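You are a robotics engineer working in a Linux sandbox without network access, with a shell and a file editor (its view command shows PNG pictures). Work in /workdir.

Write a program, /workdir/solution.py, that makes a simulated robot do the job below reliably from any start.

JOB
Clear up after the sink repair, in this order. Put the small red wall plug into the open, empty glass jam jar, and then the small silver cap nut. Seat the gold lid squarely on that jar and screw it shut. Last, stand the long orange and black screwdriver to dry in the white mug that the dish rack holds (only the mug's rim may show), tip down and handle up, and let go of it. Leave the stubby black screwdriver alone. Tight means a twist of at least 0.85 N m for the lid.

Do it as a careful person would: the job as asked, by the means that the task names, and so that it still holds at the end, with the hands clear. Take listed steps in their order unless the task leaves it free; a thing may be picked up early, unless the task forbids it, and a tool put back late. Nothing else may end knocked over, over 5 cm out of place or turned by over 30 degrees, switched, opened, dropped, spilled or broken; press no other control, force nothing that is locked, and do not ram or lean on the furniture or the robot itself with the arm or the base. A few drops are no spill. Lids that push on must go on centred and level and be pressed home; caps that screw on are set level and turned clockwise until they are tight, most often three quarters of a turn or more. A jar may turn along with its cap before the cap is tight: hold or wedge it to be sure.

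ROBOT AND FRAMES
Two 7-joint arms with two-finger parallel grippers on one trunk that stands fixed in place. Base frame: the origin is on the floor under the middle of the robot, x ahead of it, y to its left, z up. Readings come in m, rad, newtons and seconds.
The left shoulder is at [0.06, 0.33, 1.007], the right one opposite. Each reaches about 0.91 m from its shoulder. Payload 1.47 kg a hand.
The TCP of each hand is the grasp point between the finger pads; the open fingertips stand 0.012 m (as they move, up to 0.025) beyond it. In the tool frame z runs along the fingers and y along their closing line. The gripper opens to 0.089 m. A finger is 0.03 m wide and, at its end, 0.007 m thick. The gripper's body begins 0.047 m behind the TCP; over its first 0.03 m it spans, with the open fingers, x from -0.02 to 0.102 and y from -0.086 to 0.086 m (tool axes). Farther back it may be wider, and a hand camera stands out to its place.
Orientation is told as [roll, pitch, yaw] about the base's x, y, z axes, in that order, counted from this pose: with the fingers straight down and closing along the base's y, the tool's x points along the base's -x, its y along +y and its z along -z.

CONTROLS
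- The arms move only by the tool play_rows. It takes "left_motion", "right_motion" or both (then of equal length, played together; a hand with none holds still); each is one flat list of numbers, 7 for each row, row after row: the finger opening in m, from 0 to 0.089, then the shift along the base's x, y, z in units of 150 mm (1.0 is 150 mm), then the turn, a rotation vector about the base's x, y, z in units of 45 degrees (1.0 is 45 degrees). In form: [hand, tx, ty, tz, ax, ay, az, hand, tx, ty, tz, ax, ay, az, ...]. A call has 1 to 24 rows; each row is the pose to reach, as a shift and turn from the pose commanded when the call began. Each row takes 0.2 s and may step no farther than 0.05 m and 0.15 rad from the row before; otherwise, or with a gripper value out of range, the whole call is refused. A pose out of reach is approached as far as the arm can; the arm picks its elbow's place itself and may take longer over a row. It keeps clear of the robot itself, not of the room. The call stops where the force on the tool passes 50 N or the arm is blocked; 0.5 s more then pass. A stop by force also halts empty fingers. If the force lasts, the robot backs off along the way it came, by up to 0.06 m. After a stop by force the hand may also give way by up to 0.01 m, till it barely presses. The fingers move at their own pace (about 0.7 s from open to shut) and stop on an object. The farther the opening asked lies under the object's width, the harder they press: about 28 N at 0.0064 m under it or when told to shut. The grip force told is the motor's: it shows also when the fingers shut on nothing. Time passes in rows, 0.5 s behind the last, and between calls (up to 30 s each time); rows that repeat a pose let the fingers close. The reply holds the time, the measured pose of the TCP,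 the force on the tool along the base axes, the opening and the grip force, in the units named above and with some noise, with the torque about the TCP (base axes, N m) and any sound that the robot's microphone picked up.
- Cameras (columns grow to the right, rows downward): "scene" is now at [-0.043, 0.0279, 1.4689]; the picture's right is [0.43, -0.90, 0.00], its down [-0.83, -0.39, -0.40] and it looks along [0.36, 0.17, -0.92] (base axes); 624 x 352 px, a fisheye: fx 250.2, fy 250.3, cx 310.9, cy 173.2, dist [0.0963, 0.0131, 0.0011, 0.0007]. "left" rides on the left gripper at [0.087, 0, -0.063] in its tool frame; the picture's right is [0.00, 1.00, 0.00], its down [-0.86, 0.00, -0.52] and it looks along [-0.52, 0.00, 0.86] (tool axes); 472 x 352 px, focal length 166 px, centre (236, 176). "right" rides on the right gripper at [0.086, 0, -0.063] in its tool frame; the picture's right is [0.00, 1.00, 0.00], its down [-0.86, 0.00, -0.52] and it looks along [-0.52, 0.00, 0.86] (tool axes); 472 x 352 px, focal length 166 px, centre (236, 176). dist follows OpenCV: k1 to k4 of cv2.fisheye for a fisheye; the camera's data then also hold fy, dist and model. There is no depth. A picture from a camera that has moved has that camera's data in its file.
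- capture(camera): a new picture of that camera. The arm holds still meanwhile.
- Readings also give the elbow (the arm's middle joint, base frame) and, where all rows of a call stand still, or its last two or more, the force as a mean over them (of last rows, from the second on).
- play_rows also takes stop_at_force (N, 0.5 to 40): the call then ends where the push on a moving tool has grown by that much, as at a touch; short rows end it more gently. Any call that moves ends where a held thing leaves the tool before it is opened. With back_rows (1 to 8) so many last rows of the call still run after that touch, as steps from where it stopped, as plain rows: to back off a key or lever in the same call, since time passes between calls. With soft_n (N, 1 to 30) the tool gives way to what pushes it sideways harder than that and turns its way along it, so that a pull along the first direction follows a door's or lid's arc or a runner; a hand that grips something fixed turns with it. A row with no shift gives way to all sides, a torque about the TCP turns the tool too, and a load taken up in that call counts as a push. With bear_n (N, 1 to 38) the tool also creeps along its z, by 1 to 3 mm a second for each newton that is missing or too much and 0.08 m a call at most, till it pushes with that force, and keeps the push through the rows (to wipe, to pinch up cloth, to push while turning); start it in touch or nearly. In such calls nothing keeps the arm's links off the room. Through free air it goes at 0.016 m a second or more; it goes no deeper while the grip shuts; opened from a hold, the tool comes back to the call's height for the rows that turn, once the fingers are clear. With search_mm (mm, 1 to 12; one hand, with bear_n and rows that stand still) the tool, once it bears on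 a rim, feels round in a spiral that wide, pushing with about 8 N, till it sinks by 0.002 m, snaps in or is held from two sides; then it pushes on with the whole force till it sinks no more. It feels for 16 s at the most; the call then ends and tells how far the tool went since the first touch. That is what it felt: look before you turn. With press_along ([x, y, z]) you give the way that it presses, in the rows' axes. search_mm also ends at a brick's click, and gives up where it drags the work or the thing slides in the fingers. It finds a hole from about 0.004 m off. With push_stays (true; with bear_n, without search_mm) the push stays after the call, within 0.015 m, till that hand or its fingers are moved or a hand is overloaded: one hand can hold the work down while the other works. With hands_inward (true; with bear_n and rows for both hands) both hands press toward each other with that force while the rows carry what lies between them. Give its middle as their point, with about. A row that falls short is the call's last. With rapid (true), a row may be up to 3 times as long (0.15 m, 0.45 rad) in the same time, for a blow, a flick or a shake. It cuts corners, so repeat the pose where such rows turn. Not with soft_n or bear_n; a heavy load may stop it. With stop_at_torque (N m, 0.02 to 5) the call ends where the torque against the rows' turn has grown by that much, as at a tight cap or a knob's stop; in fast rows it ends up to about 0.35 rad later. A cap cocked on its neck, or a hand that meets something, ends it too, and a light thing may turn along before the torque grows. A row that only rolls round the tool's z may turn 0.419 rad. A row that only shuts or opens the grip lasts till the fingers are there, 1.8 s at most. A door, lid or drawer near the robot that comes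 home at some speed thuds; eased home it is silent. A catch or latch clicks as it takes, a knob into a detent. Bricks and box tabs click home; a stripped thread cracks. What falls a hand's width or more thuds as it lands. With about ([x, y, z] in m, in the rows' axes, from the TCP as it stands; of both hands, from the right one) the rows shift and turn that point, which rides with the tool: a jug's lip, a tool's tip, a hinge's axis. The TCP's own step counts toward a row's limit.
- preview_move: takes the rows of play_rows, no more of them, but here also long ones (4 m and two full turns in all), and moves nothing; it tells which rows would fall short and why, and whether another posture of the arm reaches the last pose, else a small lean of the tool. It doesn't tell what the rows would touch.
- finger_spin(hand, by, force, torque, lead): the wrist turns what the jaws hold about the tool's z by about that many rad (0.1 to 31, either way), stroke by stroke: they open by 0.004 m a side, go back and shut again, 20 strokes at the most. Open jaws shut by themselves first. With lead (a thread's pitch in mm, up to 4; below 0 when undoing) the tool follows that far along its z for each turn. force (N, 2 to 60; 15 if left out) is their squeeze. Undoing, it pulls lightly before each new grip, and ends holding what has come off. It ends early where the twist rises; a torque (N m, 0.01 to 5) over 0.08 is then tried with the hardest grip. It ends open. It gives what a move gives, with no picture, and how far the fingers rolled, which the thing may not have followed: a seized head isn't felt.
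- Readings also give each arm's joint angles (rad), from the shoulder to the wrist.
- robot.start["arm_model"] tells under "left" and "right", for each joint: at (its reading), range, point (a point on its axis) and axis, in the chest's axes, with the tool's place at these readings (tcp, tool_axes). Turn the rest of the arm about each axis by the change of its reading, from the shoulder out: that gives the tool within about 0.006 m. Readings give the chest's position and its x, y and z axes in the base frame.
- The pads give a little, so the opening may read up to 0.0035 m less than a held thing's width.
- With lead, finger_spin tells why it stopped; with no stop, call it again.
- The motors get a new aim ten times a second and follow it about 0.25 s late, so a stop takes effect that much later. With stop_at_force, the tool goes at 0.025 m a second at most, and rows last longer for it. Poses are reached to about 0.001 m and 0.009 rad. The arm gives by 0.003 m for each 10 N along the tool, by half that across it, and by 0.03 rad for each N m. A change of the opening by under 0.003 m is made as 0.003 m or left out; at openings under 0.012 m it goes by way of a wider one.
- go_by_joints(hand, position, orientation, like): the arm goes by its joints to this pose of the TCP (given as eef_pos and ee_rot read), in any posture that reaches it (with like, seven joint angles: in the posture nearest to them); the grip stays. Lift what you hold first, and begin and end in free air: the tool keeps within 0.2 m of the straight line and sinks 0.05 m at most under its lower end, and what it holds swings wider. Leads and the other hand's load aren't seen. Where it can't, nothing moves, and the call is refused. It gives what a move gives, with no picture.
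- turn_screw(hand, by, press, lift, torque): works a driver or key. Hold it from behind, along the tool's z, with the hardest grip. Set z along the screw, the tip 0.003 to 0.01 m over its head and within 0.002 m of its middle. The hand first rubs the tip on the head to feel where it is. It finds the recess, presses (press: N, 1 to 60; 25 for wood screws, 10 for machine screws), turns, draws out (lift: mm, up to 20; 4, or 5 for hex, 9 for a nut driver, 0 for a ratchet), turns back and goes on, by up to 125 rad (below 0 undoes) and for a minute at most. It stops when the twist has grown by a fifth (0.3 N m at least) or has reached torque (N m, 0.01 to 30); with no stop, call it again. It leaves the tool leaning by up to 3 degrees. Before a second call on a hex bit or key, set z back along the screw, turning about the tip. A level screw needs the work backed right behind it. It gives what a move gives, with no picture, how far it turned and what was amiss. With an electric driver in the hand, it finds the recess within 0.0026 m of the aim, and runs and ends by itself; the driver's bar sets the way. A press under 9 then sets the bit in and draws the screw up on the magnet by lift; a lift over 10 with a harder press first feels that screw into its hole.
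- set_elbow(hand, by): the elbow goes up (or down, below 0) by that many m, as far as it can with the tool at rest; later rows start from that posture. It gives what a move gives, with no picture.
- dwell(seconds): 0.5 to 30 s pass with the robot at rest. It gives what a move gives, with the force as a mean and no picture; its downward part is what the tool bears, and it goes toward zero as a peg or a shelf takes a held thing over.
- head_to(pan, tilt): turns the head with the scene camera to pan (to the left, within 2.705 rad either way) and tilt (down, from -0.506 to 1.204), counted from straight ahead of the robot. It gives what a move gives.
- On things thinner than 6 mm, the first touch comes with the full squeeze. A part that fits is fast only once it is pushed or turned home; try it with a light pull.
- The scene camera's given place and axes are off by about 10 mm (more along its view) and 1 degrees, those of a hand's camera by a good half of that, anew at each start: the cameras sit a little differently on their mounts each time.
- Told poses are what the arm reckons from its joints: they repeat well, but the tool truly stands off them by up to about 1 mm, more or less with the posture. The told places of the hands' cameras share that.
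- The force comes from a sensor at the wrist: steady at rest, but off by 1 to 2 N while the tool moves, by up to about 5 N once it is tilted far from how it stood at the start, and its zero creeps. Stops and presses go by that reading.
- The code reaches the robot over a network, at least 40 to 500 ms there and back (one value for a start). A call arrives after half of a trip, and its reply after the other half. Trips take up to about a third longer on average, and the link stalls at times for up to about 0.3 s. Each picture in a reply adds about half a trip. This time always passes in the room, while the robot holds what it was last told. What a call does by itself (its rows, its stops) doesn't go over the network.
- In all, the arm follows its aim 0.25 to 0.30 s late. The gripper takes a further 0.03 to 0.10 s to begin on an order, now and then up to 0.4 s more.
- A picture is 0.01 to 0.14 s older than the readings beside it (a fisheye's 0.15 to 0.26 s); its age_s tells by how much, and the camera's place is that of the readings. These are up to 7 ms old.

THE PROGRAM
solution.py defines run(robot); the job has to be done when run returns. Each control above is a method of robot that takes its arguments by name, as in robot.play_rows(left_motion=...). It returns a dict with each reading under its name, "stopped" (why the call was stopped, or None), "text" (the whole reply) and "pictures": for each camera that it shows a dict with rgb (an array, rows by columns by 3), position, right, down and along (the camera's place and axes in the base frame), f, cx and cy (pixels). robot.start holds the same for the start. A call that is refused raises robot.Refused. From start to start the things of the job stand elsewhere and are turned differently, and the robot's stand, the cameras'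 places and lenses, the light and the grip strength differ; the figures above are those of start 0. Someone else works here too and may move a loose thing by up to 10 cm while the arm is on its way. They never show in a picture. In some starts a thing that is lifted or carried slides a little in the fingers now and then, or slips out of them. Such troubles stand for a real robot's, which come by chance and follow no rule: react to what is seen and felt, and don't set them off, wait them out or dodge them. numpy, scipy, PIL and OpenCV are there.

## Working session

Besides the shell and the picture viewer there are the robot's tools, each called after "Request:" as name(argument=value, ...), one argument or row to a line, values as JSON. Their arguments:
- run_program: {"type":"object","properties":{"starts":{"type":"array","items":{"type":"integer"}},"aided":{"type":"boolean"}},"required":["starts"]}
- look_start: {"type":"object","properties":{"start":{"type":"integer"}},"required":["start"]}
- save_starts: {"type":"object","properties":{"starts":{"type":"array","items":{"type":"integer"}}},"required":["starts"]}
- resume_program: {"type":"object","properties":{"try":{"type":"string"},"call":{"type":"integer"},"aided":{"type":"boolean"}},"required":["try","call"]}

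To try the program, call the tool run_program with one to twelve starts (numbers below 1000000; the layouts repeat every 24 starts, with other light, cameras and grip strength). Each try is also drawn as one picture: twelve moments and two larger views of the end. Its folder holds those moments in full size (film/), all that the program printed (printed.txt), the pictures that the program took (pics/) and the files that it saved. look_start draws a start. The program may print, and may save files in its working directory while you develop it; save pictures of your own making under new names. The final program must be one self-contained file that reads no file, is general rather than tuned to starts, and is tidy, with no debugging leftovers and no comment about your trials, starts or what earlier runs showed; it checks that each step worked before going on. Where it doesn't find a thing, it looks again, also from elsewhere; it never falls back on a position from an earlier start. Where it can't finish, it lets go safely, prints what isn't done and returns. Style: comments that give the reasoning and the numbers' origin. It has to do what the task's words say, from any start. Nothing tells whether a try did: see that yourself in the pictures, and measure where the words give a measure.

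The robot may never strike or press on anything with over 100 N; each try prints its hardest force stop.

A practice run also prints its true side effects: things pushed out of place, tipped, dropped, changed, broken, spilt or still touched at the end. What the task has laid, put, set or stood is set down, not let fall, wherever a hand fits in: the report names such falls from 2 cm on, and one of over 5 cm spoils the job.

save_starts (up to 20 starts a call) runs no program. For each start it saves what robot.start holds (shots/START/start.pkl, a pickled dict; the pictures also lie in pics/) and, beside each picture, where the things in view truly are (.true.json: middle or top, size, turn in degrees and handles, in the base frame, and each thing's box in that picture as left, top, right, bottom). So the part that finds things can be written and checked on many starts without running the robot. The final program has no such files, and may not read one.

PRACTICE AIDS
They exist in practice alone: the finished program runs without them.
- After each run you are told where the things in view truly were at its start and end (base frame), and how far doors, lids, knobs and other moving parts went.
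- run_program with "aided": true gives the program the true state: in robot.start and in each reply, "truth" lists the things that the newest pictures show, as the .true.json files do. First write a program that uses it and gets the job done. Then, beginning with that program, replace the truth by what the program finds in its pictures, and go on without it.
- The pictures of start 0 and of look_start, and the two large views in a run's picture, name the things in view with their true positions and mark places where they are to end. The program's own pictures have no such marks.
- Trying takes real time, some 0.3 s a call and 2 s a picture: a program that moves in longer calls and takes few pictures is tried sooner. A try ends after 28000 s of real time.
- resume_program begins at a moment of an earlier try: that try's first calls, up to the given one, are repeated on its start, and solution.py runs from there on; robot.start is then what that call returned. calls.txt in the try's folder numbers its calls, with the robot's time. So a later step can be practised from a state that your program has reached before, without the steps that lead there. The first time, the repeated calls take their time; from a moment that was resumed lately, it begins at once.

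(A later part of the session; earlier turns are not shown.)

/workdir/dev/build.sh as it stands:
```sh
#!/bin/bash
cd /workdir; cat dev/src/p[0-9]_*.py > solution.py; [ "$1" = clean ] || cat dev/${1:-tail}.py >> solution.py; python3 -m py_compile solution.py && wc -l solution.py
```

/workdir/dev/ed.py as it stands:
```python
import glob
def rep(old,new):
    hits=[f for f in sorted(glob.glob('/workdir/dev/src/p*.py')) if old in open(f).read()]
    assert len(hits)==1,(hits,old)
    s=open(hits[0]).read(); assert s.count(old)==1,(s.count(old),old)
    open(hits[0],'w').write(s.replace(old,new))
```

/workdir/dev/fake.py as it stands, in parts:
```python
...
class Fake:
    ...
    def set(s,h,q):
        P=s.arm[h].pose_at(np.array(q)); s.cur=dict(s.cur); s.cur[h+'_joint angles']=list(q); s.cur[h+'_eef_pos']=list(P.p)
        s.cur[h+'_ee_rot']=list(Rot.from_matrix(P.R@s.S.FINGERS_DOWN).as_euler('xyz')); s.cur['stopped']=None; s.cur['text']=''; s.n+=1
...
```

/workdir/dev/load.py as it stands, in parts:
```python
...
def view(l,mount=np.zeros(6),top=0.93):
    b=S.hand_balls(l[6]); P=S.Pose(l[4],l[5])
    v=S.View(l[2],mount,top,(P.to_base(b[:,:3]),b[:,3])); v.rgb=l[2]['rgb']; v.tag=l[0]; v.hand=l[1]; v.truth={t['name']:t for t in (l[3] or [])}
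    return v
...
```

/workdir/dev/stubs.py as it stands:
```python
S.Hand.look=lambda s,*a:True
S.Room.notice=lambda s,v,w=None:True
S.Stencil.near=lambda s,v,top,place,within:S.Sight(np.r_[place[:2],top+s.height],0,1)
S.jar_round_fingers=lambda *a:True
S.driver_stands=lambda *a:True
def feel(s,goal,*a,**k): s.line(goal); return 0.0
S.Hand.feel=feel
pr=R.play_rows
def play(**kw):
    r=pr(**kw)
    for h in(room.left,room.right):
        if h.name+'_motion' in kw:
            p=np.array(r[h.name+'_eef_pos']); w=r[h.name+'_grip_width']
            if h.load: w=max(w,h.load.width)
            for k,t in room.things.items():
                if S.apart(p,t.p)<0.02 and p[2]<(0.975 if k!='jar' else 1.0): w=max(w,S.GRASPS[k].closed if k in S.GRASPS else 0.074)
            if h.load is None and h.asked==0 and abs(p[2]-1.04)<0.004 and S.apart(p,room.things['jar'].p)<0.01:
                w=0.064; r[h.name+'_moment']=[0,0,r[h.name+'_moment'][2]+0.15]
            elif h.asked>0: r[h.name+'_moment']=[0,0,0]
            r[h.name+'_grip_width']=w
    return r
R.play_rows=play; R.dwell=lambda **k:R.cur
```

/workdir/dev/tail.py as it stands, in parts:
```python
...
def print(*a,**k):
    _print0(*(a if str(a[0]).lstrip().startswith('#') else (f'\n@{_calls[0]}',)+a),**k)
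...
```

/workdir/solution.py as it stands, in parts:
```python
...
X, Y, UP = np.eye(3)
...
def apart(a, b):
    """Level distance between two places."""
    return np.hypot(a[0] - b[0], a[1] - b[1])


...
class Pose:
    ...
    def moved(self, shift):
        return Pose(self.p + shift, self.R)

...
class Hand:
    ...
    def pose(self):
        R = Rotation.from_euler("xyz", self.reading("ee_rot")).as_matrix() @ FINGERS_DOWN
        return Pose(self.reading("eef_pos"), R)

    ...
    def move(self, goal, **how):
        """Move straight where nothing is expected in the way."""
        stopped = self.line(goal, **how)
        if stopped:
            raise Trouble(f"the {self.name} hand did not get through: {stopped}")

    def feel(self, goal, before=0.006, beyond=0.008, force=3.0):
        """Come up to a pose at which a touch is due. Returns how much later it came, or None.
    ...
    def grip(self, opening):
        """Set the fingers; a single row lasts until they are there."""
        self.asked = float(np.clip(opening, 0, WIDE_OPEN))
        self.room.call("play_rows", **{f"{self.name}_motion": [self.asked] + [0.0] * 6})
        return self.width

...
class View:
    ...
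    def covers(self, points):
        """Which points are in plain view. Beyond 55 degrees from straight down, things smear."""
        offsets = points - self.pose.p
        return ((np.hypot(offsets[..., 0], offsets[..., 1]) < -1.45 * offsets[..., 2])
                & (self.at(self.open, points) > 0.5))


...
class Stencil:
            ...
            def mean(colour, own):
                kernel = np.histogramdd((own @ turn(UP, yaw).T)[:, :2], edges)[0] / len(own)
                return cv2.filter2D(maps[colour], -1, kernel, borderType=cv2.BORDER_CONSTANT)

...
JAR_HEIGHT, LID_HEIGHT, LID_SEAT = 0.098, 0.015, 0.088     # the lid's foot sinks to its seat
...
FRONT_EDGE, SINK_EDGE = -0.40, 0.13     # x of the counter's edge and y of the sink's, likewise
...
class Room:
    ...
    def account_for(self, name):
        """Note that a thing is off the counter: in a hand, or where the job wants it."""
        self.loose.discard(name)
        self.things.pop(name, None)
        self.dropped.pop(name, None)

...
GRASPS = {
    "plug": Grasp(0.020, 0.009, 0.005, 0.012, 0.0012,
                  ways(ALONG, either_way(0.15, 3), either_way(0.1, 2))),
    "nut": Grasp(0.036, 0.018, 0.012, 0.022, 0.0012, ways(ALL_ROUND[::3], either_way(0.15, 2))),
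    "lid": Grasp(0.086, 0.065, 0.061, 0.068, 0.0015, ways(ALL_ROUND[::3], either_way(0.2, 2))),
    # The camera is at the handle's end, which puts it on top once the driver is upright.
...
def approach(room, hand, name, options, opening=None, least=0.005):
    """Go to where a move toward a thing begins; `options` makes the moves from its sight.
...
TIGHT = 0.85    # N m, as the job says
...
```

```bash
cd /workdir && cat > /tmp/e13.py <<'EOF'
import sys; sys.path.insert(0,'/workdir/dev')
from ed import rep
rep('''of the robot, the furniture and the things seen. Units are m, rad and N; places are in
the base frame unless they are called local (tool frame).
''','''of the robot, the furniture and the things seen. Choices are ranked by costs, on a scale
where 1 is a clear drawback. Units are m, rad and N; places are in the base frame unless
they are called local (tool frame).
''')
rep('''        costs = (np.array([option[0] for option in kept]) + strain
''','''        # A gap of 25 mm is ample for the pictures' errors and the roughness of the model.
        costs = (np.array([option[0] for option in kept]) + strain
''')
rep('''        for _ in range(4):
            if not found:
''','''        for _ in range(4):      # where no way leads to the best posture, try unlike ones
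            if not found:
''')
rep('''        """Fingers that have closed further than on the thing have lost it."""
''','''        """The thing is lost if the fingers shut well past its thinner ends (3/4 of its width)."""
''')
rep('''        """Move straight, by at most `step` and `swing` a row. Returns why it stopped early."""
''','''        """Move straight, by at most `step` and `swing` a row. Returns why it stopped early.

        `hold` more rows stand still at the end, which makes the force reading a mean.
        """
''')
rep('''        allowed = (view.covers(points) & (points[..., 0] > x + FRONT_EDGE + 0.017)
''','''        # What shows beyond the counter's edge would spoil a stencil that reaches over it.
        allowed = (view.covers(points) & (points[..., 0] > x + FRONT_EDGE + 0.017)
''')
rep('''            if agreeing >= 60:
''','''            if agreeing >= 60:      # many times the seven unknowns
''')
rep('''        for place in sorted(spots, key=lambda place: apart(place, last)):
''','''        # From 0.32 m the nut is 9 pixels wide, and the pictures overlap by more than half.
        for place in sorted(spots, key=lambda place: apart(place, last)):
''')
rep('''    """How far under the TCP the lowest corner of the fingertips is."""
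''','''    """How far under the TCP the lowest corner of the fingertips (30 by 7 mm) is."""
''')
rep('''    # The counter's touch gives the height more finely than the pictures do.
''','''    # The counter's touch gives the height more finely than the pictures do. A finger that
    # lands on a thing instead touches at least 8 mm early, less the give before the stop.
''')
rep('''    plan = approach(room, hand, name, options, grasp.opening,
''','''    # The close look is good to 3 mm. A makeshift is allowed to brush what stands beside it.
    plan = approach(room, hand, name, options, grasp.opening,
''')
rep('''    hand.move(seated.moved(0.028 * UP))
    hand.move(seated.moved(0.028 * UP), hold=3)
''','''    hand.move(seated.moved(LID_HOVER * UP))
    hand.move(seated.moved(LID_HOVER * UP), hold=3)
''')
rep('''seated.moved(0.028 * UP), seated]''','''seated.moved(LID_HOVER * UP), seated]''')
rep('''LID_TOP = LID_SEAT + LID_HEIGHT
''','''LID_TOP = LID_SEAT + LID_HEIGHT
LID_HOVER = 0.028       # over its seat; that clears the rim even if the lid has slid in the pads
''')
rep('''    if late > -0.002:
        room.account_for("lid")''','''    if late > -0.002:       # twice what the robot's poses may be off by
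        room.account_for("lid")''')
rep('''    grasp = GRASPS["lid"]
    hand.grip(grasp.opening)
    hand.way_out = [above]
    hand.move(top.moved((-late - 0.012) * UP)''','''    grasp, depth = GRASPS["lid"], 0.012     # the pads take most of the lid's 15 mm
    hand.grip(grasp.opening)
    hand.way_out = [above]
    hand.move(top.moved((-late - depth) * UP)''')
rep('''STENCILS["lid"].height - 0.012) * UP''','''STENCILS["lid"].height - depth) * UP''')
rep('''            if not 0.07 < hand.grip(0) < 0.079:
''','''            if not 0.07 < hand.grip(0) < 0.079:     # it is 76 mm wide
''')
rep('''    if twist < TIGHT + 0.04:
''','''    if twist < TIGHT + TWIST_ERROR:
''')
rep('''TWIST_ENOUGH = TIGHT + 0.1      # with the thread's own drag (0.05) and the reading's error
TWIST_AIM = TIGHT + 0.15
''','''TWIST_ERROR = 0.04      # of the wrist's reading
TWIST_ENOUGH = TIGHT + 0.1      # allows for the thread's own drag (0.05) as well
TWIST_AIM = TIGHT + 0.15        # about the most that the pads hold without slipping
''')
rep('''    # Where it lies''','''    # Where it lies''') if False else None
rep('''    if hand.feel(hand.pose.moved(-0.005 * X), beyond=0.02, force=2) is None:
''','''    # Lean it on the rail and stand it on the floor by touch, so that nothing falls on release.
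    if hand.feel(hand.pose.moved(-0.005 * X), beyond=0.02, force=2) is None:
''')
rep('''    for failures in range(12):
''','''    for failures in range(12):      # enough for several slips, each with its search
''')
EOF
python3 /tmp/e13.py; dev/build.sh clean; awk 'length>100 {print FILENAME":"FNR": "$0}' dev/src/p*.py
python3 - <<'EOF'
import ast,builtins,re
src=open('/workdir/solution.py').read(); t=ast.parse(src)
defs=[n.name for n in ast.walk(t) if isinstance(n,(ast.FunctionDef,ast.ClassDef))]+[x.id for n in t.body if isinstance(n,ast.Assign) for tg in n.targets for x in ast.walk(tg) if isinstance(x,ast.Name)]
print('unused:',[d for d in set(defs) if len(re.findall(r'\b'+d+r'\b',src))<2])
stored={n.id for n in ast.walk(t) if isinstance(n,ast.Name) and isinstance(n.ctx,ast.Store)}|set(defs)|{a.arg for n in ast.walk(t) if isinstance(n,ast.arguments) for a in n.args+n.kwonlyargs+[x for x in(n.vararg,n.kwarg) if x]}|{(a.asname or a.name) for n in ast.walk(t) if isinstance(n,(ast.Import,ast.ImportFrom)) for a in n.names}|{n.name for n in ast.walk(t) if isinstance(n,ast.ExceptHandler)}
print('undefined:',{n.id for n in ast.walk(t) if isinstance(n,ast.Name)}-stored-set(dir(builtins)))
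EOF
grep -n -i "open(\|pickle\|truth\|trial\|start [0-9]" solution.py; OMP_NUM_THREADS=1 python3 dev/t_plan.py 4,13; md5sum solution.py
```

```text
1694 solution.py
unused: []
undefined: set()
4 [0.84 0.15] plug 0.5+ | nut 1.7 | seat 0.3+ | screw 1.4 | LAY | driver 1.6+ calls 118 cpu 14
13 [0.78 0.15] plug 0.2 | nut 0.2 | seat 0.2+ | screw 1.4 | LAY | driver 1.3+ calls 120 cpu 15
93b30e82ca1a3b35b932c20f26b96e69  solution.py
```

```bash
cd /workdir; md5sum solution.py; wc -l solution.py; python3 -c "import ast;ast.parse(open('solution.py').read());print('ok')"; grep -n "truth\|open(" solution.py | head; ls runs | tail -5
```

```text
93b30e82ca1a3b35b932c20f26b96e69  solution.py
1694 solution.py
ok
028_start30
028_start37
028_start39
028_start44
029_start44
```

Request:
run_program(
  starts=[100,101,102,103,104,105,106,107,108,109,110,111],
  aided=false,
)

```text
start 100: the program ran to its end; ended at 498 s after 258 calls; force stops 0; side effects: none; picture: runs/030_start100/film.png
truly, at the start (base frame, m): wall plug middle [0.48, -0.149, 0.935], turned -100.0 degrees; empty jam jar middle [0.564, -0.176, 0.979], turned -121.0 degrees; cap nut middle [0.653, 0.051, 0.938], turned -152.0 degrees; cross screwdriver middle [0.574, 0.153, 0.945], turned 165.0 degrees; stubby screwdriver middle [0.54, -0.31, 0.946], turned 0.0 degrees; lid middle [0.57, -0.04, 0.937], turned 0.0 degrees
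truly, at the end (base frame, m): wall plug middle [0.581, -0.167, 0.938], turned -79.0 degrees; empty jam jar middle [0.566, -0.175, 0.979], turned -120.0 degrees; cap nut middle [0.552, -0.19, 0.942], turned 96.0 degrees; cross screwdriver middle [0.808, 0.134, 1.062], turned 35.0 degrees; stubby screwdriver middle [0.54, -0.31, 0.946], turned 0.0 degrees
truly, parts that move: sink tap spout turns from 0 (shut) to 60 (open) degrees: 0 at the start, 0 to 0 on the way, 0 at the end; glass wall cupboard flap turns from 0 (shut) to 85 (open) degrees: 0 at the start, 0 to 0 on the way, 0 at the end; sink tap lever turns from 0 (shut) to 40 (open) degrees: 0 at the start, 0 to 0 on the way, 0 at the end
Trying to put the cap nut into the jar: the nut slipped out of the fingers.
Trying to put the cap nut into the jar: the nut slipped out of the fingers.
The lid was tightened with 1.12 N m.
Trying to stand the screwdriver in the mug: the fingers closed to 0 mm, which is not the driver.
All steps are done.

start 101: the program ran to its end; ended at 477 s after 242 calls; force stops 0; side effects: none; picture: runs/030_start101/film.png
truly, at the start (base frame, m): wall plug middle [0.537, 0.035, 0.935], turned -145.0 degrees; empty jam jar middle [0.476, -0.216, 0.979], turned 96.0 degrees; cap nut middle [0.586, 0.142, 0.938], turned -27.0 degrees; cross screwdriver middle [0.43, 0.123, 0.945], turned -81.0 degrees; lid middle [0.52, -0.04, 0.937], turned 0.0 degrees; stubby screwdriver middle [0.49, -0.31, 0.946], turned 0.0 degrees
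truly, at the end (base frame, m): wall plug middle [0.455, -0.229, 0.938], turned -52.0 degrees; empty jam jar middle [0.474, -0.216, 0.979], turned 94.0 degrees; cap nut middle [0.476, -0.213, 0.942], turned -141.0 degrees; cross screwdriver middle [0.756, 0.131, 1.062], turned 19.0 degrees; stubby screwdriver middle [0.49, -0.31, 0.946], turned 0.0 degrees; lid middle [0.474, -0.216, 1.024], turned -110.0 degrees
truly, parts that move: glass wall cupboard flap turns from 0 (shut) to 85 (open) degrees: 0 at the start, 0 to 0 on the way, 0 at the end; sink tap spout turns from 0 (shut) to 60 (open) degrees: 0 at the start, 0 to 0 on the way, 0 at the end; sink tap lever turns from 0 (shut) to 40 (open) degrees: 0 at the start, 0 to 0 on the way, 0 at the end
Trying to put the cap nut into the jar: the fingers closed to 0 mm, which is not the nut.
Trying to put the cap nut into the jar: the nut slipped out of the fingers.
Trying to put the cap nut into the jar: the nut slipped out of the fingers.
Trying to put the cap nut into the jar: the nut slipped out of the fingers.
The lid was tightened with 1.10 N m.
All steps are done.

start 102: the program ran to its end; ended at 337 s after 187 calls; force stops 0; side effects: none; picture: runs/030_start102/film.png
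truly, at the start (base frame, m): wall plug middle [0.398, -0.042, 0.935], turned -148.0 degrees; empty jam jar middle [0.444, -0.218, 0.979], turned -76.0 degrees; cap nut middle [0.566, -0.16, 0.938], turned 169.0 degrees; cross screwdriver middle [0.452, 0.105, 0.945], turned 134.0 degrees; lid middle [0.47, -0.09, 0.937], turned 0.0 degrees; mug middle [0.737, 0.114, 1.005], turned 100.0 degrees; stubby screwdriver middle [0.44, -0.36, 0.946], turned 0.0 degrees
truly, at the end (base frame, m): wall plug middle [0.433, -0.203, 0.938], turned -32.0 degrees; empty jam jar middle [0.443, -0.219, 0.979], turned -87.0 degrees; cap nut middle [0.469, -0.217, 0.942], turned -17.0 degrees; cross screwdriver middle [0.705, 0.081, 1.064], turned 20.0 degrees; stubby screwdriver middle [0.44, -0.36, 0.946], turned 0.0 degrees; lid middle [0.443, -0.219, 1.024], turned -147.0 degrees; pistachio middle [0.667, -0.523, 0.942], turned 174.0 degrees; grey bowl middle [0.685, -0.553, 0.962], turned 0.0 degrees; pistachio middle [0.685, -0.519, 0.943], turned 116.0 degrees; dip bowl middle [0.655, -0.355, 0.96], turned 0.0 degrees
truly, parts that move: sink tap spout turns from 0 (shut) to 60 (open) degrees: 0 at the start, 0 to 0 on the way, 0 at the end; glass wall cupboard flap turns from 0 (shut) to 85 (open) degrees: 0 at the start, 0 to 0 on the way, 0 at the end; sink tap lever turns from 0 (shut) to 40 (open) degrees: 0 at the start, 0 to 0 on the way, 0 at the end
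The lid was tightened with 0.99 N m.
All steps are done.

start 103: the program ran to its end; ended at 341 s after 198 calls; force stops 0; side effects: none; picture: runs/030_start103/film.png
truly, at the start (base frame, m): wall plug middle [0.469, -0.062, 0.935], turned -147.0 degrees; empty jam jar middle [0.563, -0.198, 0.979], turned 102.0 degrees; cap nut middle [0.5, 0.055, 0.938], turned -49.0 degrees; cross screwdriver middle [0.57, 0.14, 0.945], turned 0.0 degrees; stubby screwdriver middle [0.54, -0.31, 0.946], turned 0.0 degrees; lid middle [0.57, -0.04, 0.937], turned 0.0 degrees
truly, at the end (base frame, m): empty jam jar middle [0.563, -0.195, 0.979], turned 97.0 degrees; cross screwdriver middle [0.803, 0.132, 1.061], turned 30.0 degrees; stubby screwdriver middle [0.54, -0.31, 0.946], turned 0.0 degrees; lid middle [0.563, -0.195, 1.024], turned -139.0 degrees
truly, parts that move: sink tap spout turns from 0 (shut) to 60 (open) degrees: 0 at the start, 0 to 0 on the way, 0 at the end; sink tap lever turns from 0 (shut) to 40 (open) degrees: 0 at the start, 0 to 0 on the way, 0 at the end; glass wall cupboard flap turns from 0 (shut) to 85 (open) degrees: 0 at the start, 0 to 0 on the way, 0 at the end
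The lid was tightened with 1.00 N m.
Trying to stand the screwdriver in the mug: the fingers closed to 0 mm, which is not the driver.
All steps are done.

start 104: the program ran to its end; ended at 384 s after 211 calls; force stops 0; side effects: none; picture: runs/030_start104/film.png
truly, at the start (base frame, m): wall plug middle [0.476, -0.175, 0.935], turned -66.0 degrees; empty jam jar middle [0.539, -0.281, 0.979], turned 103.0 degrees; cap nut middle [0.646, -0.054, 0.938], turned 9.0 degrees; cross screwdriver middle [0.478, 0.063, 0.945], turned -87.0 degrees; lid middle [0.57, -0.09, 0.937], turned 0.0 degrees; stubby screwdriver middle [0.54, -0.36, 0.946], turned 0.0 degrees
truly, at the end (base frame, m): empty jam jar middle [0.539, -0.28, 0.979], turned 103.0 degrees; cap nut middle [0.527, -0.294, 0.942], turned -75.0 degrees; cross screwdriver middle [0.802, 0.081, 1.062], turned 28.0 degrees; lid middle [0.539, -0.28, 1.024], turned -132.0 degrees; stubby screwdriver middle [0.54, -0.36, 0.946], turned 0.0 degrees
truly, parts that move: sink tap spout turns from 0 (shut) to 60 (open) degrees: 0 at the start, 0 to 0 on the way, 0 at the end; sink tap lever turns from 0 (shut) to 40 (open) degrees: 0 at the start, 0 to 0 on the way, 0 at the end; glass wall cupboard flap turns from 0 (shut) to 85 (open) degrees: 0 at the start, 0 to 0 on the way, 0 at the end
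The lid was tightened with 0.96 N m.
Trying to stand the screwdriver in the mug: the driver slipped out of the fingers.
Trying to stand the screwdriver in the mug: the driver slipped out of the fingers.
All steps are done.

start 105: the program ran to its end; ended at 323 s after 179 calls; force stops 0; side effects: none; picture: runs/030_start105/film.png
truly, at the start (base frame, m): wall plug middle [0.415, 0.033, 0.935], turned 40.0 degrees; empty jam jar middle [0.479, -0.179, 0.979], turned 93.0 degrees; cap nut middle [0.519, 0.061, 0.938], turned 66.0 degrees; cross screwdriver middle [0.52, 0.14, 0.945], turned 0.0 degrees; stubby screwdriver middle [0.49, -0.31, 0.946], turned 0.0 degrees; lid middle [0.52, -0.04, 0.937], turned 0.0 degrees
truly, at the end (base frame, m): wall plug middle [0.494, -0.187, 0.938], turned 159.0 degrees; empty jam jar middle [0.475, -0.18, 0.979], turned 85.0 degrees; cap nut middle [0.458, -0.174, 0.942], turned 48.0 degrees; cross screwdriver middle [0.756, 0.131, 1.063], turned 23.0 degrees; stubby screwdriver middle [0.49, -0.31, 0.946], turned 0.0 degrees; lid middle [0.475, -0.18, 1.024], turned -143.0 degrees
truly, parts that move: glass wall cupboard flap turns from 0 (shut) to 85 (open) degrees: 0 at the start, 0 to 0 on the way, 0 at the end; sink tap spout turns from 0 (shut) to 60 (open) degrees: 0 at the start, 0 to 0 on the way, 0 at the end; sink tap lever turns from 0 (shut) to 40 (open) degrees: 0 at the start, 0 to 0 on the way, 0 at the end
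The lid was tightened with 1.01 N m.
All steps are done.

start 106: the program ran to its end; ended at 346 s after 171 calls; force stops 0; side effects: none; picture: runs/030_start106/film.png
truly, at the start (base frame, m): wall plug middle [0.464, -0.033, 0.935], turned -169.0 degrees; empty jam jar middle [0.431, -0.165, 0.979], turned 8.0 degrees; cap nut middle [0.599, 0.054, 0.938], turned -65.0 degrees; cross screwdriver middle [0.531, 0.157, 0.945], turned 8.0 degrees; lid middle [0.52, -0.04, 0.937], turned 0.0 degrees; stubby screwdriver middle [0.49, -0.31, 0.946], turned 0.0 degrees
truly, at the end (base frame, m): wall plug middle [0.431, -0.151, 0.938], turned -11.0 degrees; empty jam jar middle [0.433, -0.164, 0.979], turned 8.0 degrees; cap nut middle [0.453, -0.177, 0.942], turned 91.0 degrees; cross screwdriver middle [0.755, 0.131, 1.063], turned 24.0 degrees; stubby screwdriver middle [0.49, -0.31, 0.946], turned 0.0 degrees; lid middle [0.433, -0.164, 1.024], turned -133.0 degrees
truly, parts that move: glass wall cupboard flap turns from 0 (shut) to 85 (open) degrees: 0 at the start, 0 to 0 on the way, 0 at the end; sink tap spout turns from 0 (shut) to 60 (open) degrees: 0 at the start, 0 to 0 on the way, 0 at the end; sink tap lever turns from 0 (shut) to 40 (open) degrees: 0 at the start, 0 to 0 on the way, 0 at the end
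The lid was tightened with 1.00 N m.
All steps are done.

start 107: the program ran to its end; ended at 407 s after 226 calls; force stops 0; side effects: none; picture: runs/030_start107/film.png
truly, at the start (base frame, m): empty jam jar middle [0.484, -0.208, 0.979], turned -57.0 degrees; cap nut middle [0.465, -0.072, 0.938], turned 91.0 degrees; cross screwdriver middle [0.504, 0.138, 0.945], turned -1.0 degrees; lid middle [0.52, -0.04, 0.937], turned 0.0 degrees; stubby screwdriver middle [0.49, -0.31, 0.946], turned 0.0 degrees
truly, at the end (base frame, m): wall plug middle [0.503, -0.219, 0.938], turned -26.0 degrees; empty jam jar middle [0.483, -0.208, 0.979], turned -57.0 degrees; cap nut middle [0.484, -0.209, 0.942], turned 14.0 degrees; cross screwdriver middle [0.755, 0.131, 1.063], turned 23.0 degrees; stubby screwdriver middle [0.49, -0.31, 0.946], turned 0.0 degrees; lid middle [0.483, -0.208, 1.024], turned -138.0 degrees
truly, parts that move: glass wall cupboard flap turns from 0 (shut) to 85 (open) degrees: 0 at the start, 0 to 0 on the way, 0 at the end; sink tap spout turns from 0 (shut) to 60 (open) degrees: 0 at the start, 0 to 0 on the way, 0 at the end; sink tap lever turns from 0 (shut) to 40 (open) degrees: 0 at the start, 0 to 0 on the way, 0 at the end
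Trying to put the wall plug into the jar: the fingers did not come down to the counter round the plug.
Trying to put the wall plug into the jar: the fingers did not come down to the counter round the plug.
Trying to put the wall plug into the jar: the fingers did not come down to the counter round the plug.
Trying to put the cap nut into the jar: the fingers closed to 0 mm, which is not the nut.
The lid was tightened with 1.08 N m.
Trying to stand the screwdriver in the mug: the driver slipped out of the fingers.
All steps are done.

start 108: the program ran to its end; ended at 340 s after 196 calls; force stops 0; side effects: none; picture: runs/030_start108/film.png
truly, at the start (base frame, m): wall plug middle [0.435, -0.121, 0.935], turned 73.0 degrees; empty jam jar middle [0.457, -0.198, 0.979], turned 156.0 degrees; cap nut middle [0.39, 0.02, 0.938], turned 164.0 degrees; cross screwdriver middle [0.47, 0.14, 0.945], turned 0.0 degrees; stubby screwdriver middle [0.44, -0.31, 0.946], turned 0.0 degrees; lid middle [0.47, -0.04, 0.937], turned 0.0 degrees; dip bowl middle [0.655, -0.305, 0.96], turned 0.0 degrees
truly, at the end (base frame, m): wall plug middle [0.441, -0.203, 0.938], turned 41.0 degrees; empty jam jar middle [0.458, -0.199, 0.979], turned 156.0 degrees; cap nut middle [0.459, -0.174, 0.942], turned -163.0 degrees; cross screwdriver middle [0.706, 0.131, 1.063], turned 23.0 degrees; stubby screwdriver middle [0.44, -0.31, 0.946], turned 0.0 degrees; lid middle [0.458, -0.199, 1.024], turned -142.0 degrees; grey bowl middle [0.685, -0.503, 0.962], turned 0.0 degrees
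truly, parts that move: glass wall cupboard flap turns from 0 (shut) to 85 (open) degrees: 0 at the start, 0 to 0 on the way, 0 at the end; sink tap spout turns from 0 (shut) to 60 (open) degrees: 0 at the start, 0 to 0 on the way, 0 at the end; sink tap lever turns from 0 (shut) to 40 (open) degrees: 0 at the start, 0 to 0 on the way, 0 at the end
The lid was tightened with 1.00 N m.
Trying to stand the screwdriver in the mug: the fingers closed to 0 mm, which is not the driver.
All steps are done.

start 109: the program ran to its end; ended at 346 s after 197 calls; force stops 0; side effects: none; picture: runs/030_start109/film.png
truly, at the start (base frame, m): wall plug middle [0.423, 0.072, 0.935], turned -145.0 degrees; empty jam jar middle [0.516, -0.209, 0.979], turned -8.0 degrees; cross screwdriver middle [0.533, 0.155, 0.945], turned 164.0 degrees; lid middle [0.52, -0.04, 0.937], turned 0.0 degrees; stubby screwdriver middle [0.49, -0.31, 0.946], turned 0.0 degrees
truly, at the end (base frame, m): wall plug middle [0.529, -0.192, 0.938], turned 146.0 degrees; empty jam jar middle [0.516, -0.209, 0.979], turned -14.0 degrees; cap nut middle [0.519, -0.206, 0.942], turned -36.0 degrees; cross screwdriver middle [0.756, 0.131, 1.062], turned 24.0 degrees; stubby screwdriver middle [0.49, -0.31, 0.946], turned 0.0 degrees; lid middle [0.516, -0.209, 1.024], turned -143.0 degrees
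truly, parts that move: glass wall cupboard flap turns from 0 (shut) to 85 (open) degrees: 0 at the start, 0 to 0 on the way, 0 at the end; sink tap spout turns from 0 (shut) to 60 (open) degrees: 0 at the start, 0 to 0 on the way, 0 at the end; sink tap lever turns from 0 (shut) to 40 (open) degrees: 0 at the start, 0 to 0 on the way, 0 at the end
The lid was tightened with 1.00 N m.
All steps are done.

start 110: the program ran to its end; ended at 324 s after 179 calls; force stops 0; side effects: none; picture: runs/030_start110/film.png
truly, at the start (base frame, m): wall plug middle [0.492, 0.052, 0.935], turned 60.0 degrees; empty jam jar middle [0.494, -0.191, 0.979], turned -93.0 degrees; cap nut middle [0.443, 0.024, 0.938], turned 156.0 degrees; cross screwdriver middle [0.592, 0.122, 0.945], turned 114.0 degrees; stubby screwdriver middle [0.49, -0.31, 0.946], turned 0.0 degrees; lid middle [0.52, -0.04, 0.937], turned 0.0 degrees
truly, at the end (base frame, m): wall plug middle [0.515, -0.193, 0.938], turned 176.0 degrees; empty jam jar middle [0.496, -0.19, 0.979], turned -93.0 degrees; cap nut middle [0.48, -0.201, 0.942], turned -64.0 degrees; cross screwdriver middle [0.758, 0.13, 1.062], turned 19.0 degrees; stubby screwdriver middle [0.49, -0.31, 0.946], turned 0.0 degrees; lid middle [0.496, -0.19, 1.024], turned -132.0 degrees
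truly, parts that move: glass wall cupboard flap turns from 0 (shut) to 85 (open) degrees: 0 at the start, 0 to 0 on the way, 0 at the end; sink tap spout turns from 0 (shut) to 60 (open) degrees: 0 at the start, 0 to 0 on the way, 0 at the end; sink tap lever turns from 0 (shut) to 40 (open) degrees: 0 at the start, 0 to 0 on the way, 0 at the end
The lid was tightened with 0.96 N m.
All steps are done.

start 111: the program ran to its end; ended at 372 s after 190 calls; force stops 0; side effects: none; picture: runs/030_start111/film.png
truly, at the start (base frame, m): wall plug middle [0.596, -0.115, 0.935], turned 148.0 degrees; empty jam jar middle [0.512, -0.219, 0.979], turned 30.0 degrees; cross screwdriver middle [0.57, 0.14, 0.945], turned 0.0 degrees; lid middle [0.57, -0.04, 0.937], turned 0.0 degrees; stubby screwdriver middle [0.54, -0.31, 0.946], turned 0.0 degrees
truly, at the end (base frame, m): wall plug middle [0.509, -0.199, 0.938], turned 84.0 degrees; empty jam jar middle [0.506, -0.218, 0.979], turned 17.0 degrees; cap nut middle [0.501, -0.215, 0.942], turned -26.0 degrees; cross screwdriver middle [0.817, 0.131, 1.052], turned 21.0 degrees; stubby screwdriver middle [0.54, -0.31, 0.946], turned 0.0 degrees; lid middle [0.506, -0.218, 1.024], turned -116.0 degrees
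truly, parts that move: sink tap spout turns from 0 (shut) to 60 (open) degrees: 0 at the start, 0 to 0 on the way, 0 at the end; sink tap lever turns from 0 (shut) to 40 (open) degrees: 0 at the start, 0 to 0 on the way, 0 at the end; glass wall cupboard flap turns from 0 (shut) to 85 (open) degrees: 0 at the start, 0 to 0 on the way, 0 at the end
The lid was tightened with 1.00 N m.
All steps are done.
```

```bash
cd /workdir; md5sum solution.py; ls runs/030_start100 runs/030_start100/film; for s in 100 103 104 111; do echo == $s; cat runs/030_start$s/printed.txt; ls runs/030_start$s/pics | wc -l; done
```

```text
93b30e82ca1a3b35b932c20f26b96e69  solution.py
runs/030_start100:
calls.txt
film
film.png
pics
printed.txt
solution.py

runs/030_start100/film:
00_0s.png
01_23s.png
02_43s.png
03_98s.png
04_126s.png
05_150s.png
06_186s.png
07_224s.png
08_279s.png
09_347s.png
10_411s.png
11_498s.png
== 100
Trying to put the cap nut into the jar: the nut slipped out of the fingers.
Trying to put the cap nut into the jar: the nut slipped out of the fingers.
The lid was tightened with 1.12 N m.
Trying to stand the screwdriver in the mug: the fingers closed to 0 mm, which is not the driver.
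All steps are done.
90
== 103
The lid was tightened with 1.00 N m.
Trying to stand the screwdriver in the mug: the fingers closed to 0 mm, which is not the driver.
All steps are done.
72
== 104
The lid was tightened with 0.96 N m.
Trying to stand the screwdriver in the mug: the driver slipped out of the fingers.
Trying to stand the screwdriver in the mug: the driver slipped out of the fingers.
All steps are done.
78
== 111
The lid was tightened with 1.00 N m.
All steps are done.
66
```

View /workdir/runs/030_start100/film.png

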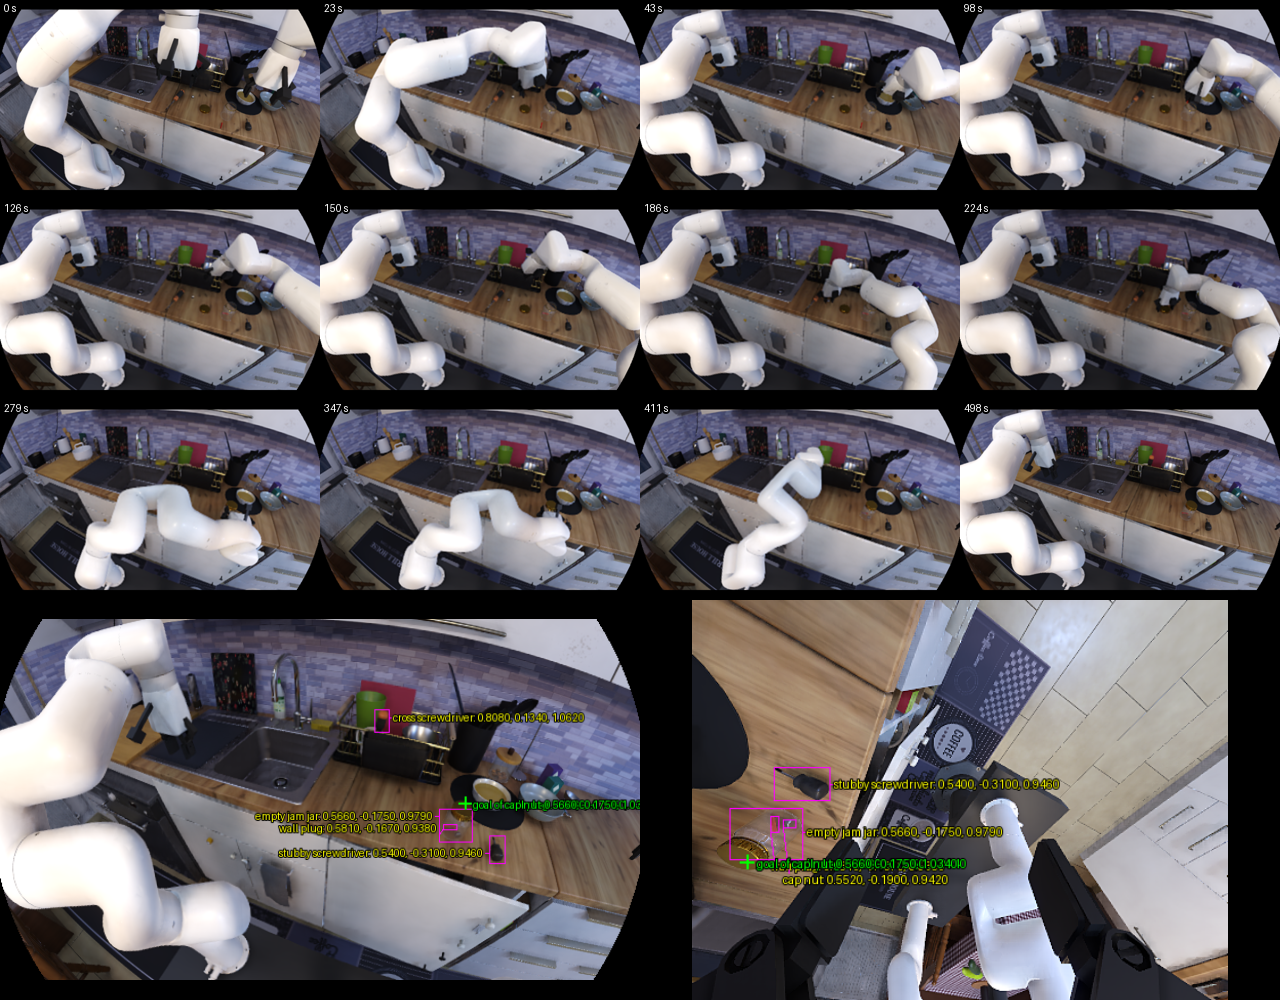

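View /workdir/runs/030_start103/film.png

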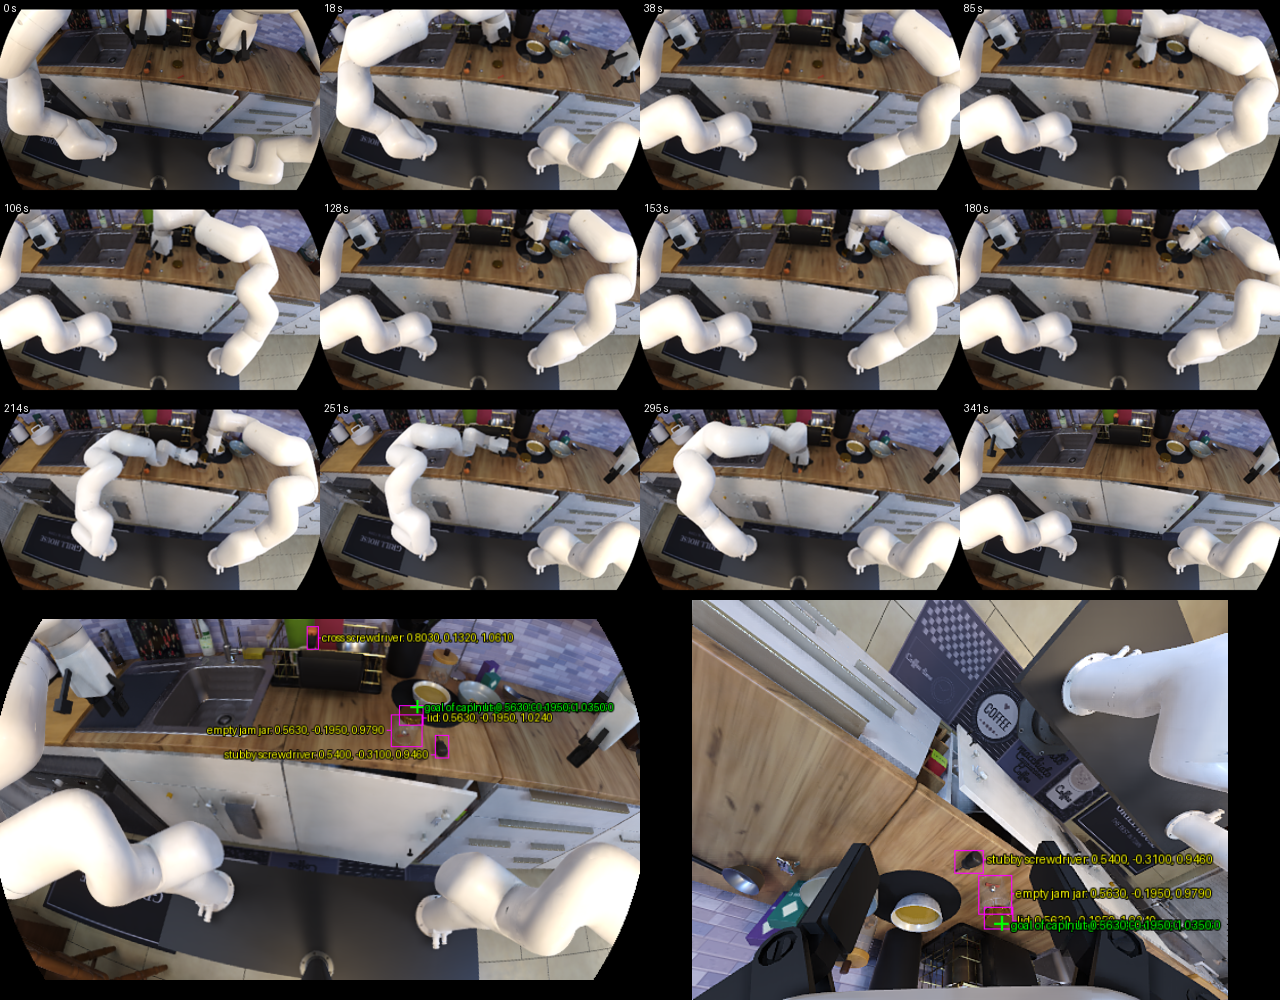

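```bash
cd /workdir; cat dev/pics.py | head -40; for s in 100 103 104 111; do echo == $s; ls runs/030_start$s/pics | grep png | tr '\n' ' '; echo; done; cat runs/030_start100/pics/$(ls runs/030_start100/pics | grep json | tail -1)
```

```text
import pickle,sys,numpy as np,cv2
L=pickle.load(open(sys.argv[1]+'/log.pkl','rb')); want=[int(a) for a in sys.argv[2].split(',')]; cols=int(sys.argv[3]) if len(sys.argv)>3 else 3; sc=float(sys.argv[4]) if len(sys.argv)>4 else 1
ims=[]
for l in L:
    if l[9] in want:
        im=cv2.resize(np.ascontiguousarray(l[2]['rgb'][...,::-1]),None,fx=sc,fy=sc,interpolation=cv2.INTER_CUBIC); cv2.putText(im,f'{l[9]} {l[0]} {l[1]}',(4,14),0,0.5,(0,255,255),1); ims.append(im)
while len(ims)%cols: ims.append(ims[0]*0)
cv2.imwrite('/tmp/p.png',np.vstack([np.hstack(ims[i:i+cols]) for i in range(0,len(ims),cols)]))
print([(l[9],l[0]) for l in L if l[0] not in('calibrate','find_mug')])
== 100
000_left.png 000_right.png 000_scene.png 004_left.png 006_left.png 009_left.png 011_left.png 014_left.png 017_left.png 021_left.png 023_left.png 027_right.png 029_right.png 032_right.png 034_right.png 037_right.png 039_right.png 044_right.png 056_right.png 060_right.png 067_right.png 072_right.png 075_right.png 078_right.png 082_right.png 094_right.png 097_right.png 109_right.png 113_right.png 122_right.png 126_right.png 132_right.png 137_right.png 147_right.png 159_right.png 170_right.png 183_right.png 227_left.png 232_left.png 244_left.png 246_left.png 249_left.png 253_left.png 272_left.png 295_left.png 
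== 103
000_left.png 000_right.png 000_scene.png 003_left.png 006_left.png 008_left.png 010_left.png 013_left.png 016_left.png 020_left.png 022_left.png 026_right.png 028_right.png 031_right.png 033_right.png 035_right.png 038_right.png 042_right.png 052_right.png 056_right.png 063_right.png 068_right.png 077_right.png 081_right.png 088_right.png 093_right.png 103_right.png 115_right.png 127_right.png 138_right.png 182_left.png 186_left.png 199_left.png 201_left.png 204_left.png 228_left.png 
== 104
000_left.png 000_right.png 000_scene.png 003_left.png 006_left.png 008_left.png 011_left.png 013_left.png 017_left.png 020_left.png 023_left.png 026_right.png 029_right.png 031_right.png 034_right.png 036_right.png 038_right.png 042_right.png 052_right.png 056_right.png 063_right.png 067_right.png 076_right.png 080_right.png 087_right.png 092_right.png 102_right.png 117_right.png 126_right.png 137_right.png 180_left.png 184_left.png 198_left.png 200_left.png 204_left.png 216_left.png 218_left.png 221_left.png 244_left.png 
== 111
000_left.png 000_right.png 000_scene.png 003_left.png 006_left.png 008_left.png 011_left.png 013_left.png 017_left.png 021_left.png 023_left.png 027_right.png 029_right.png 032_right.png 034_right.png 037_right.png 039_right.png 043_right.png 053_right.png 057_right.png 064_right.png 068_right.png 078_right.png 082_right.png 089_right.png 093_right.png 104_right.png 115_right.png 127_right.png 140_right.png 193_left.png 197_left.png 220_left.png 
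{"position": [0.6388, 0.0795, 1.2043], "right": [0.2499, -0.9672, -0.0458], "down": [-0.4649, -0.0784, -0.8819], "along": [0.8494, 0.2417, -0.4693], "f": 166.4, "cx": 236.0, "cy": 176.0, "age_s": 0.043}
```

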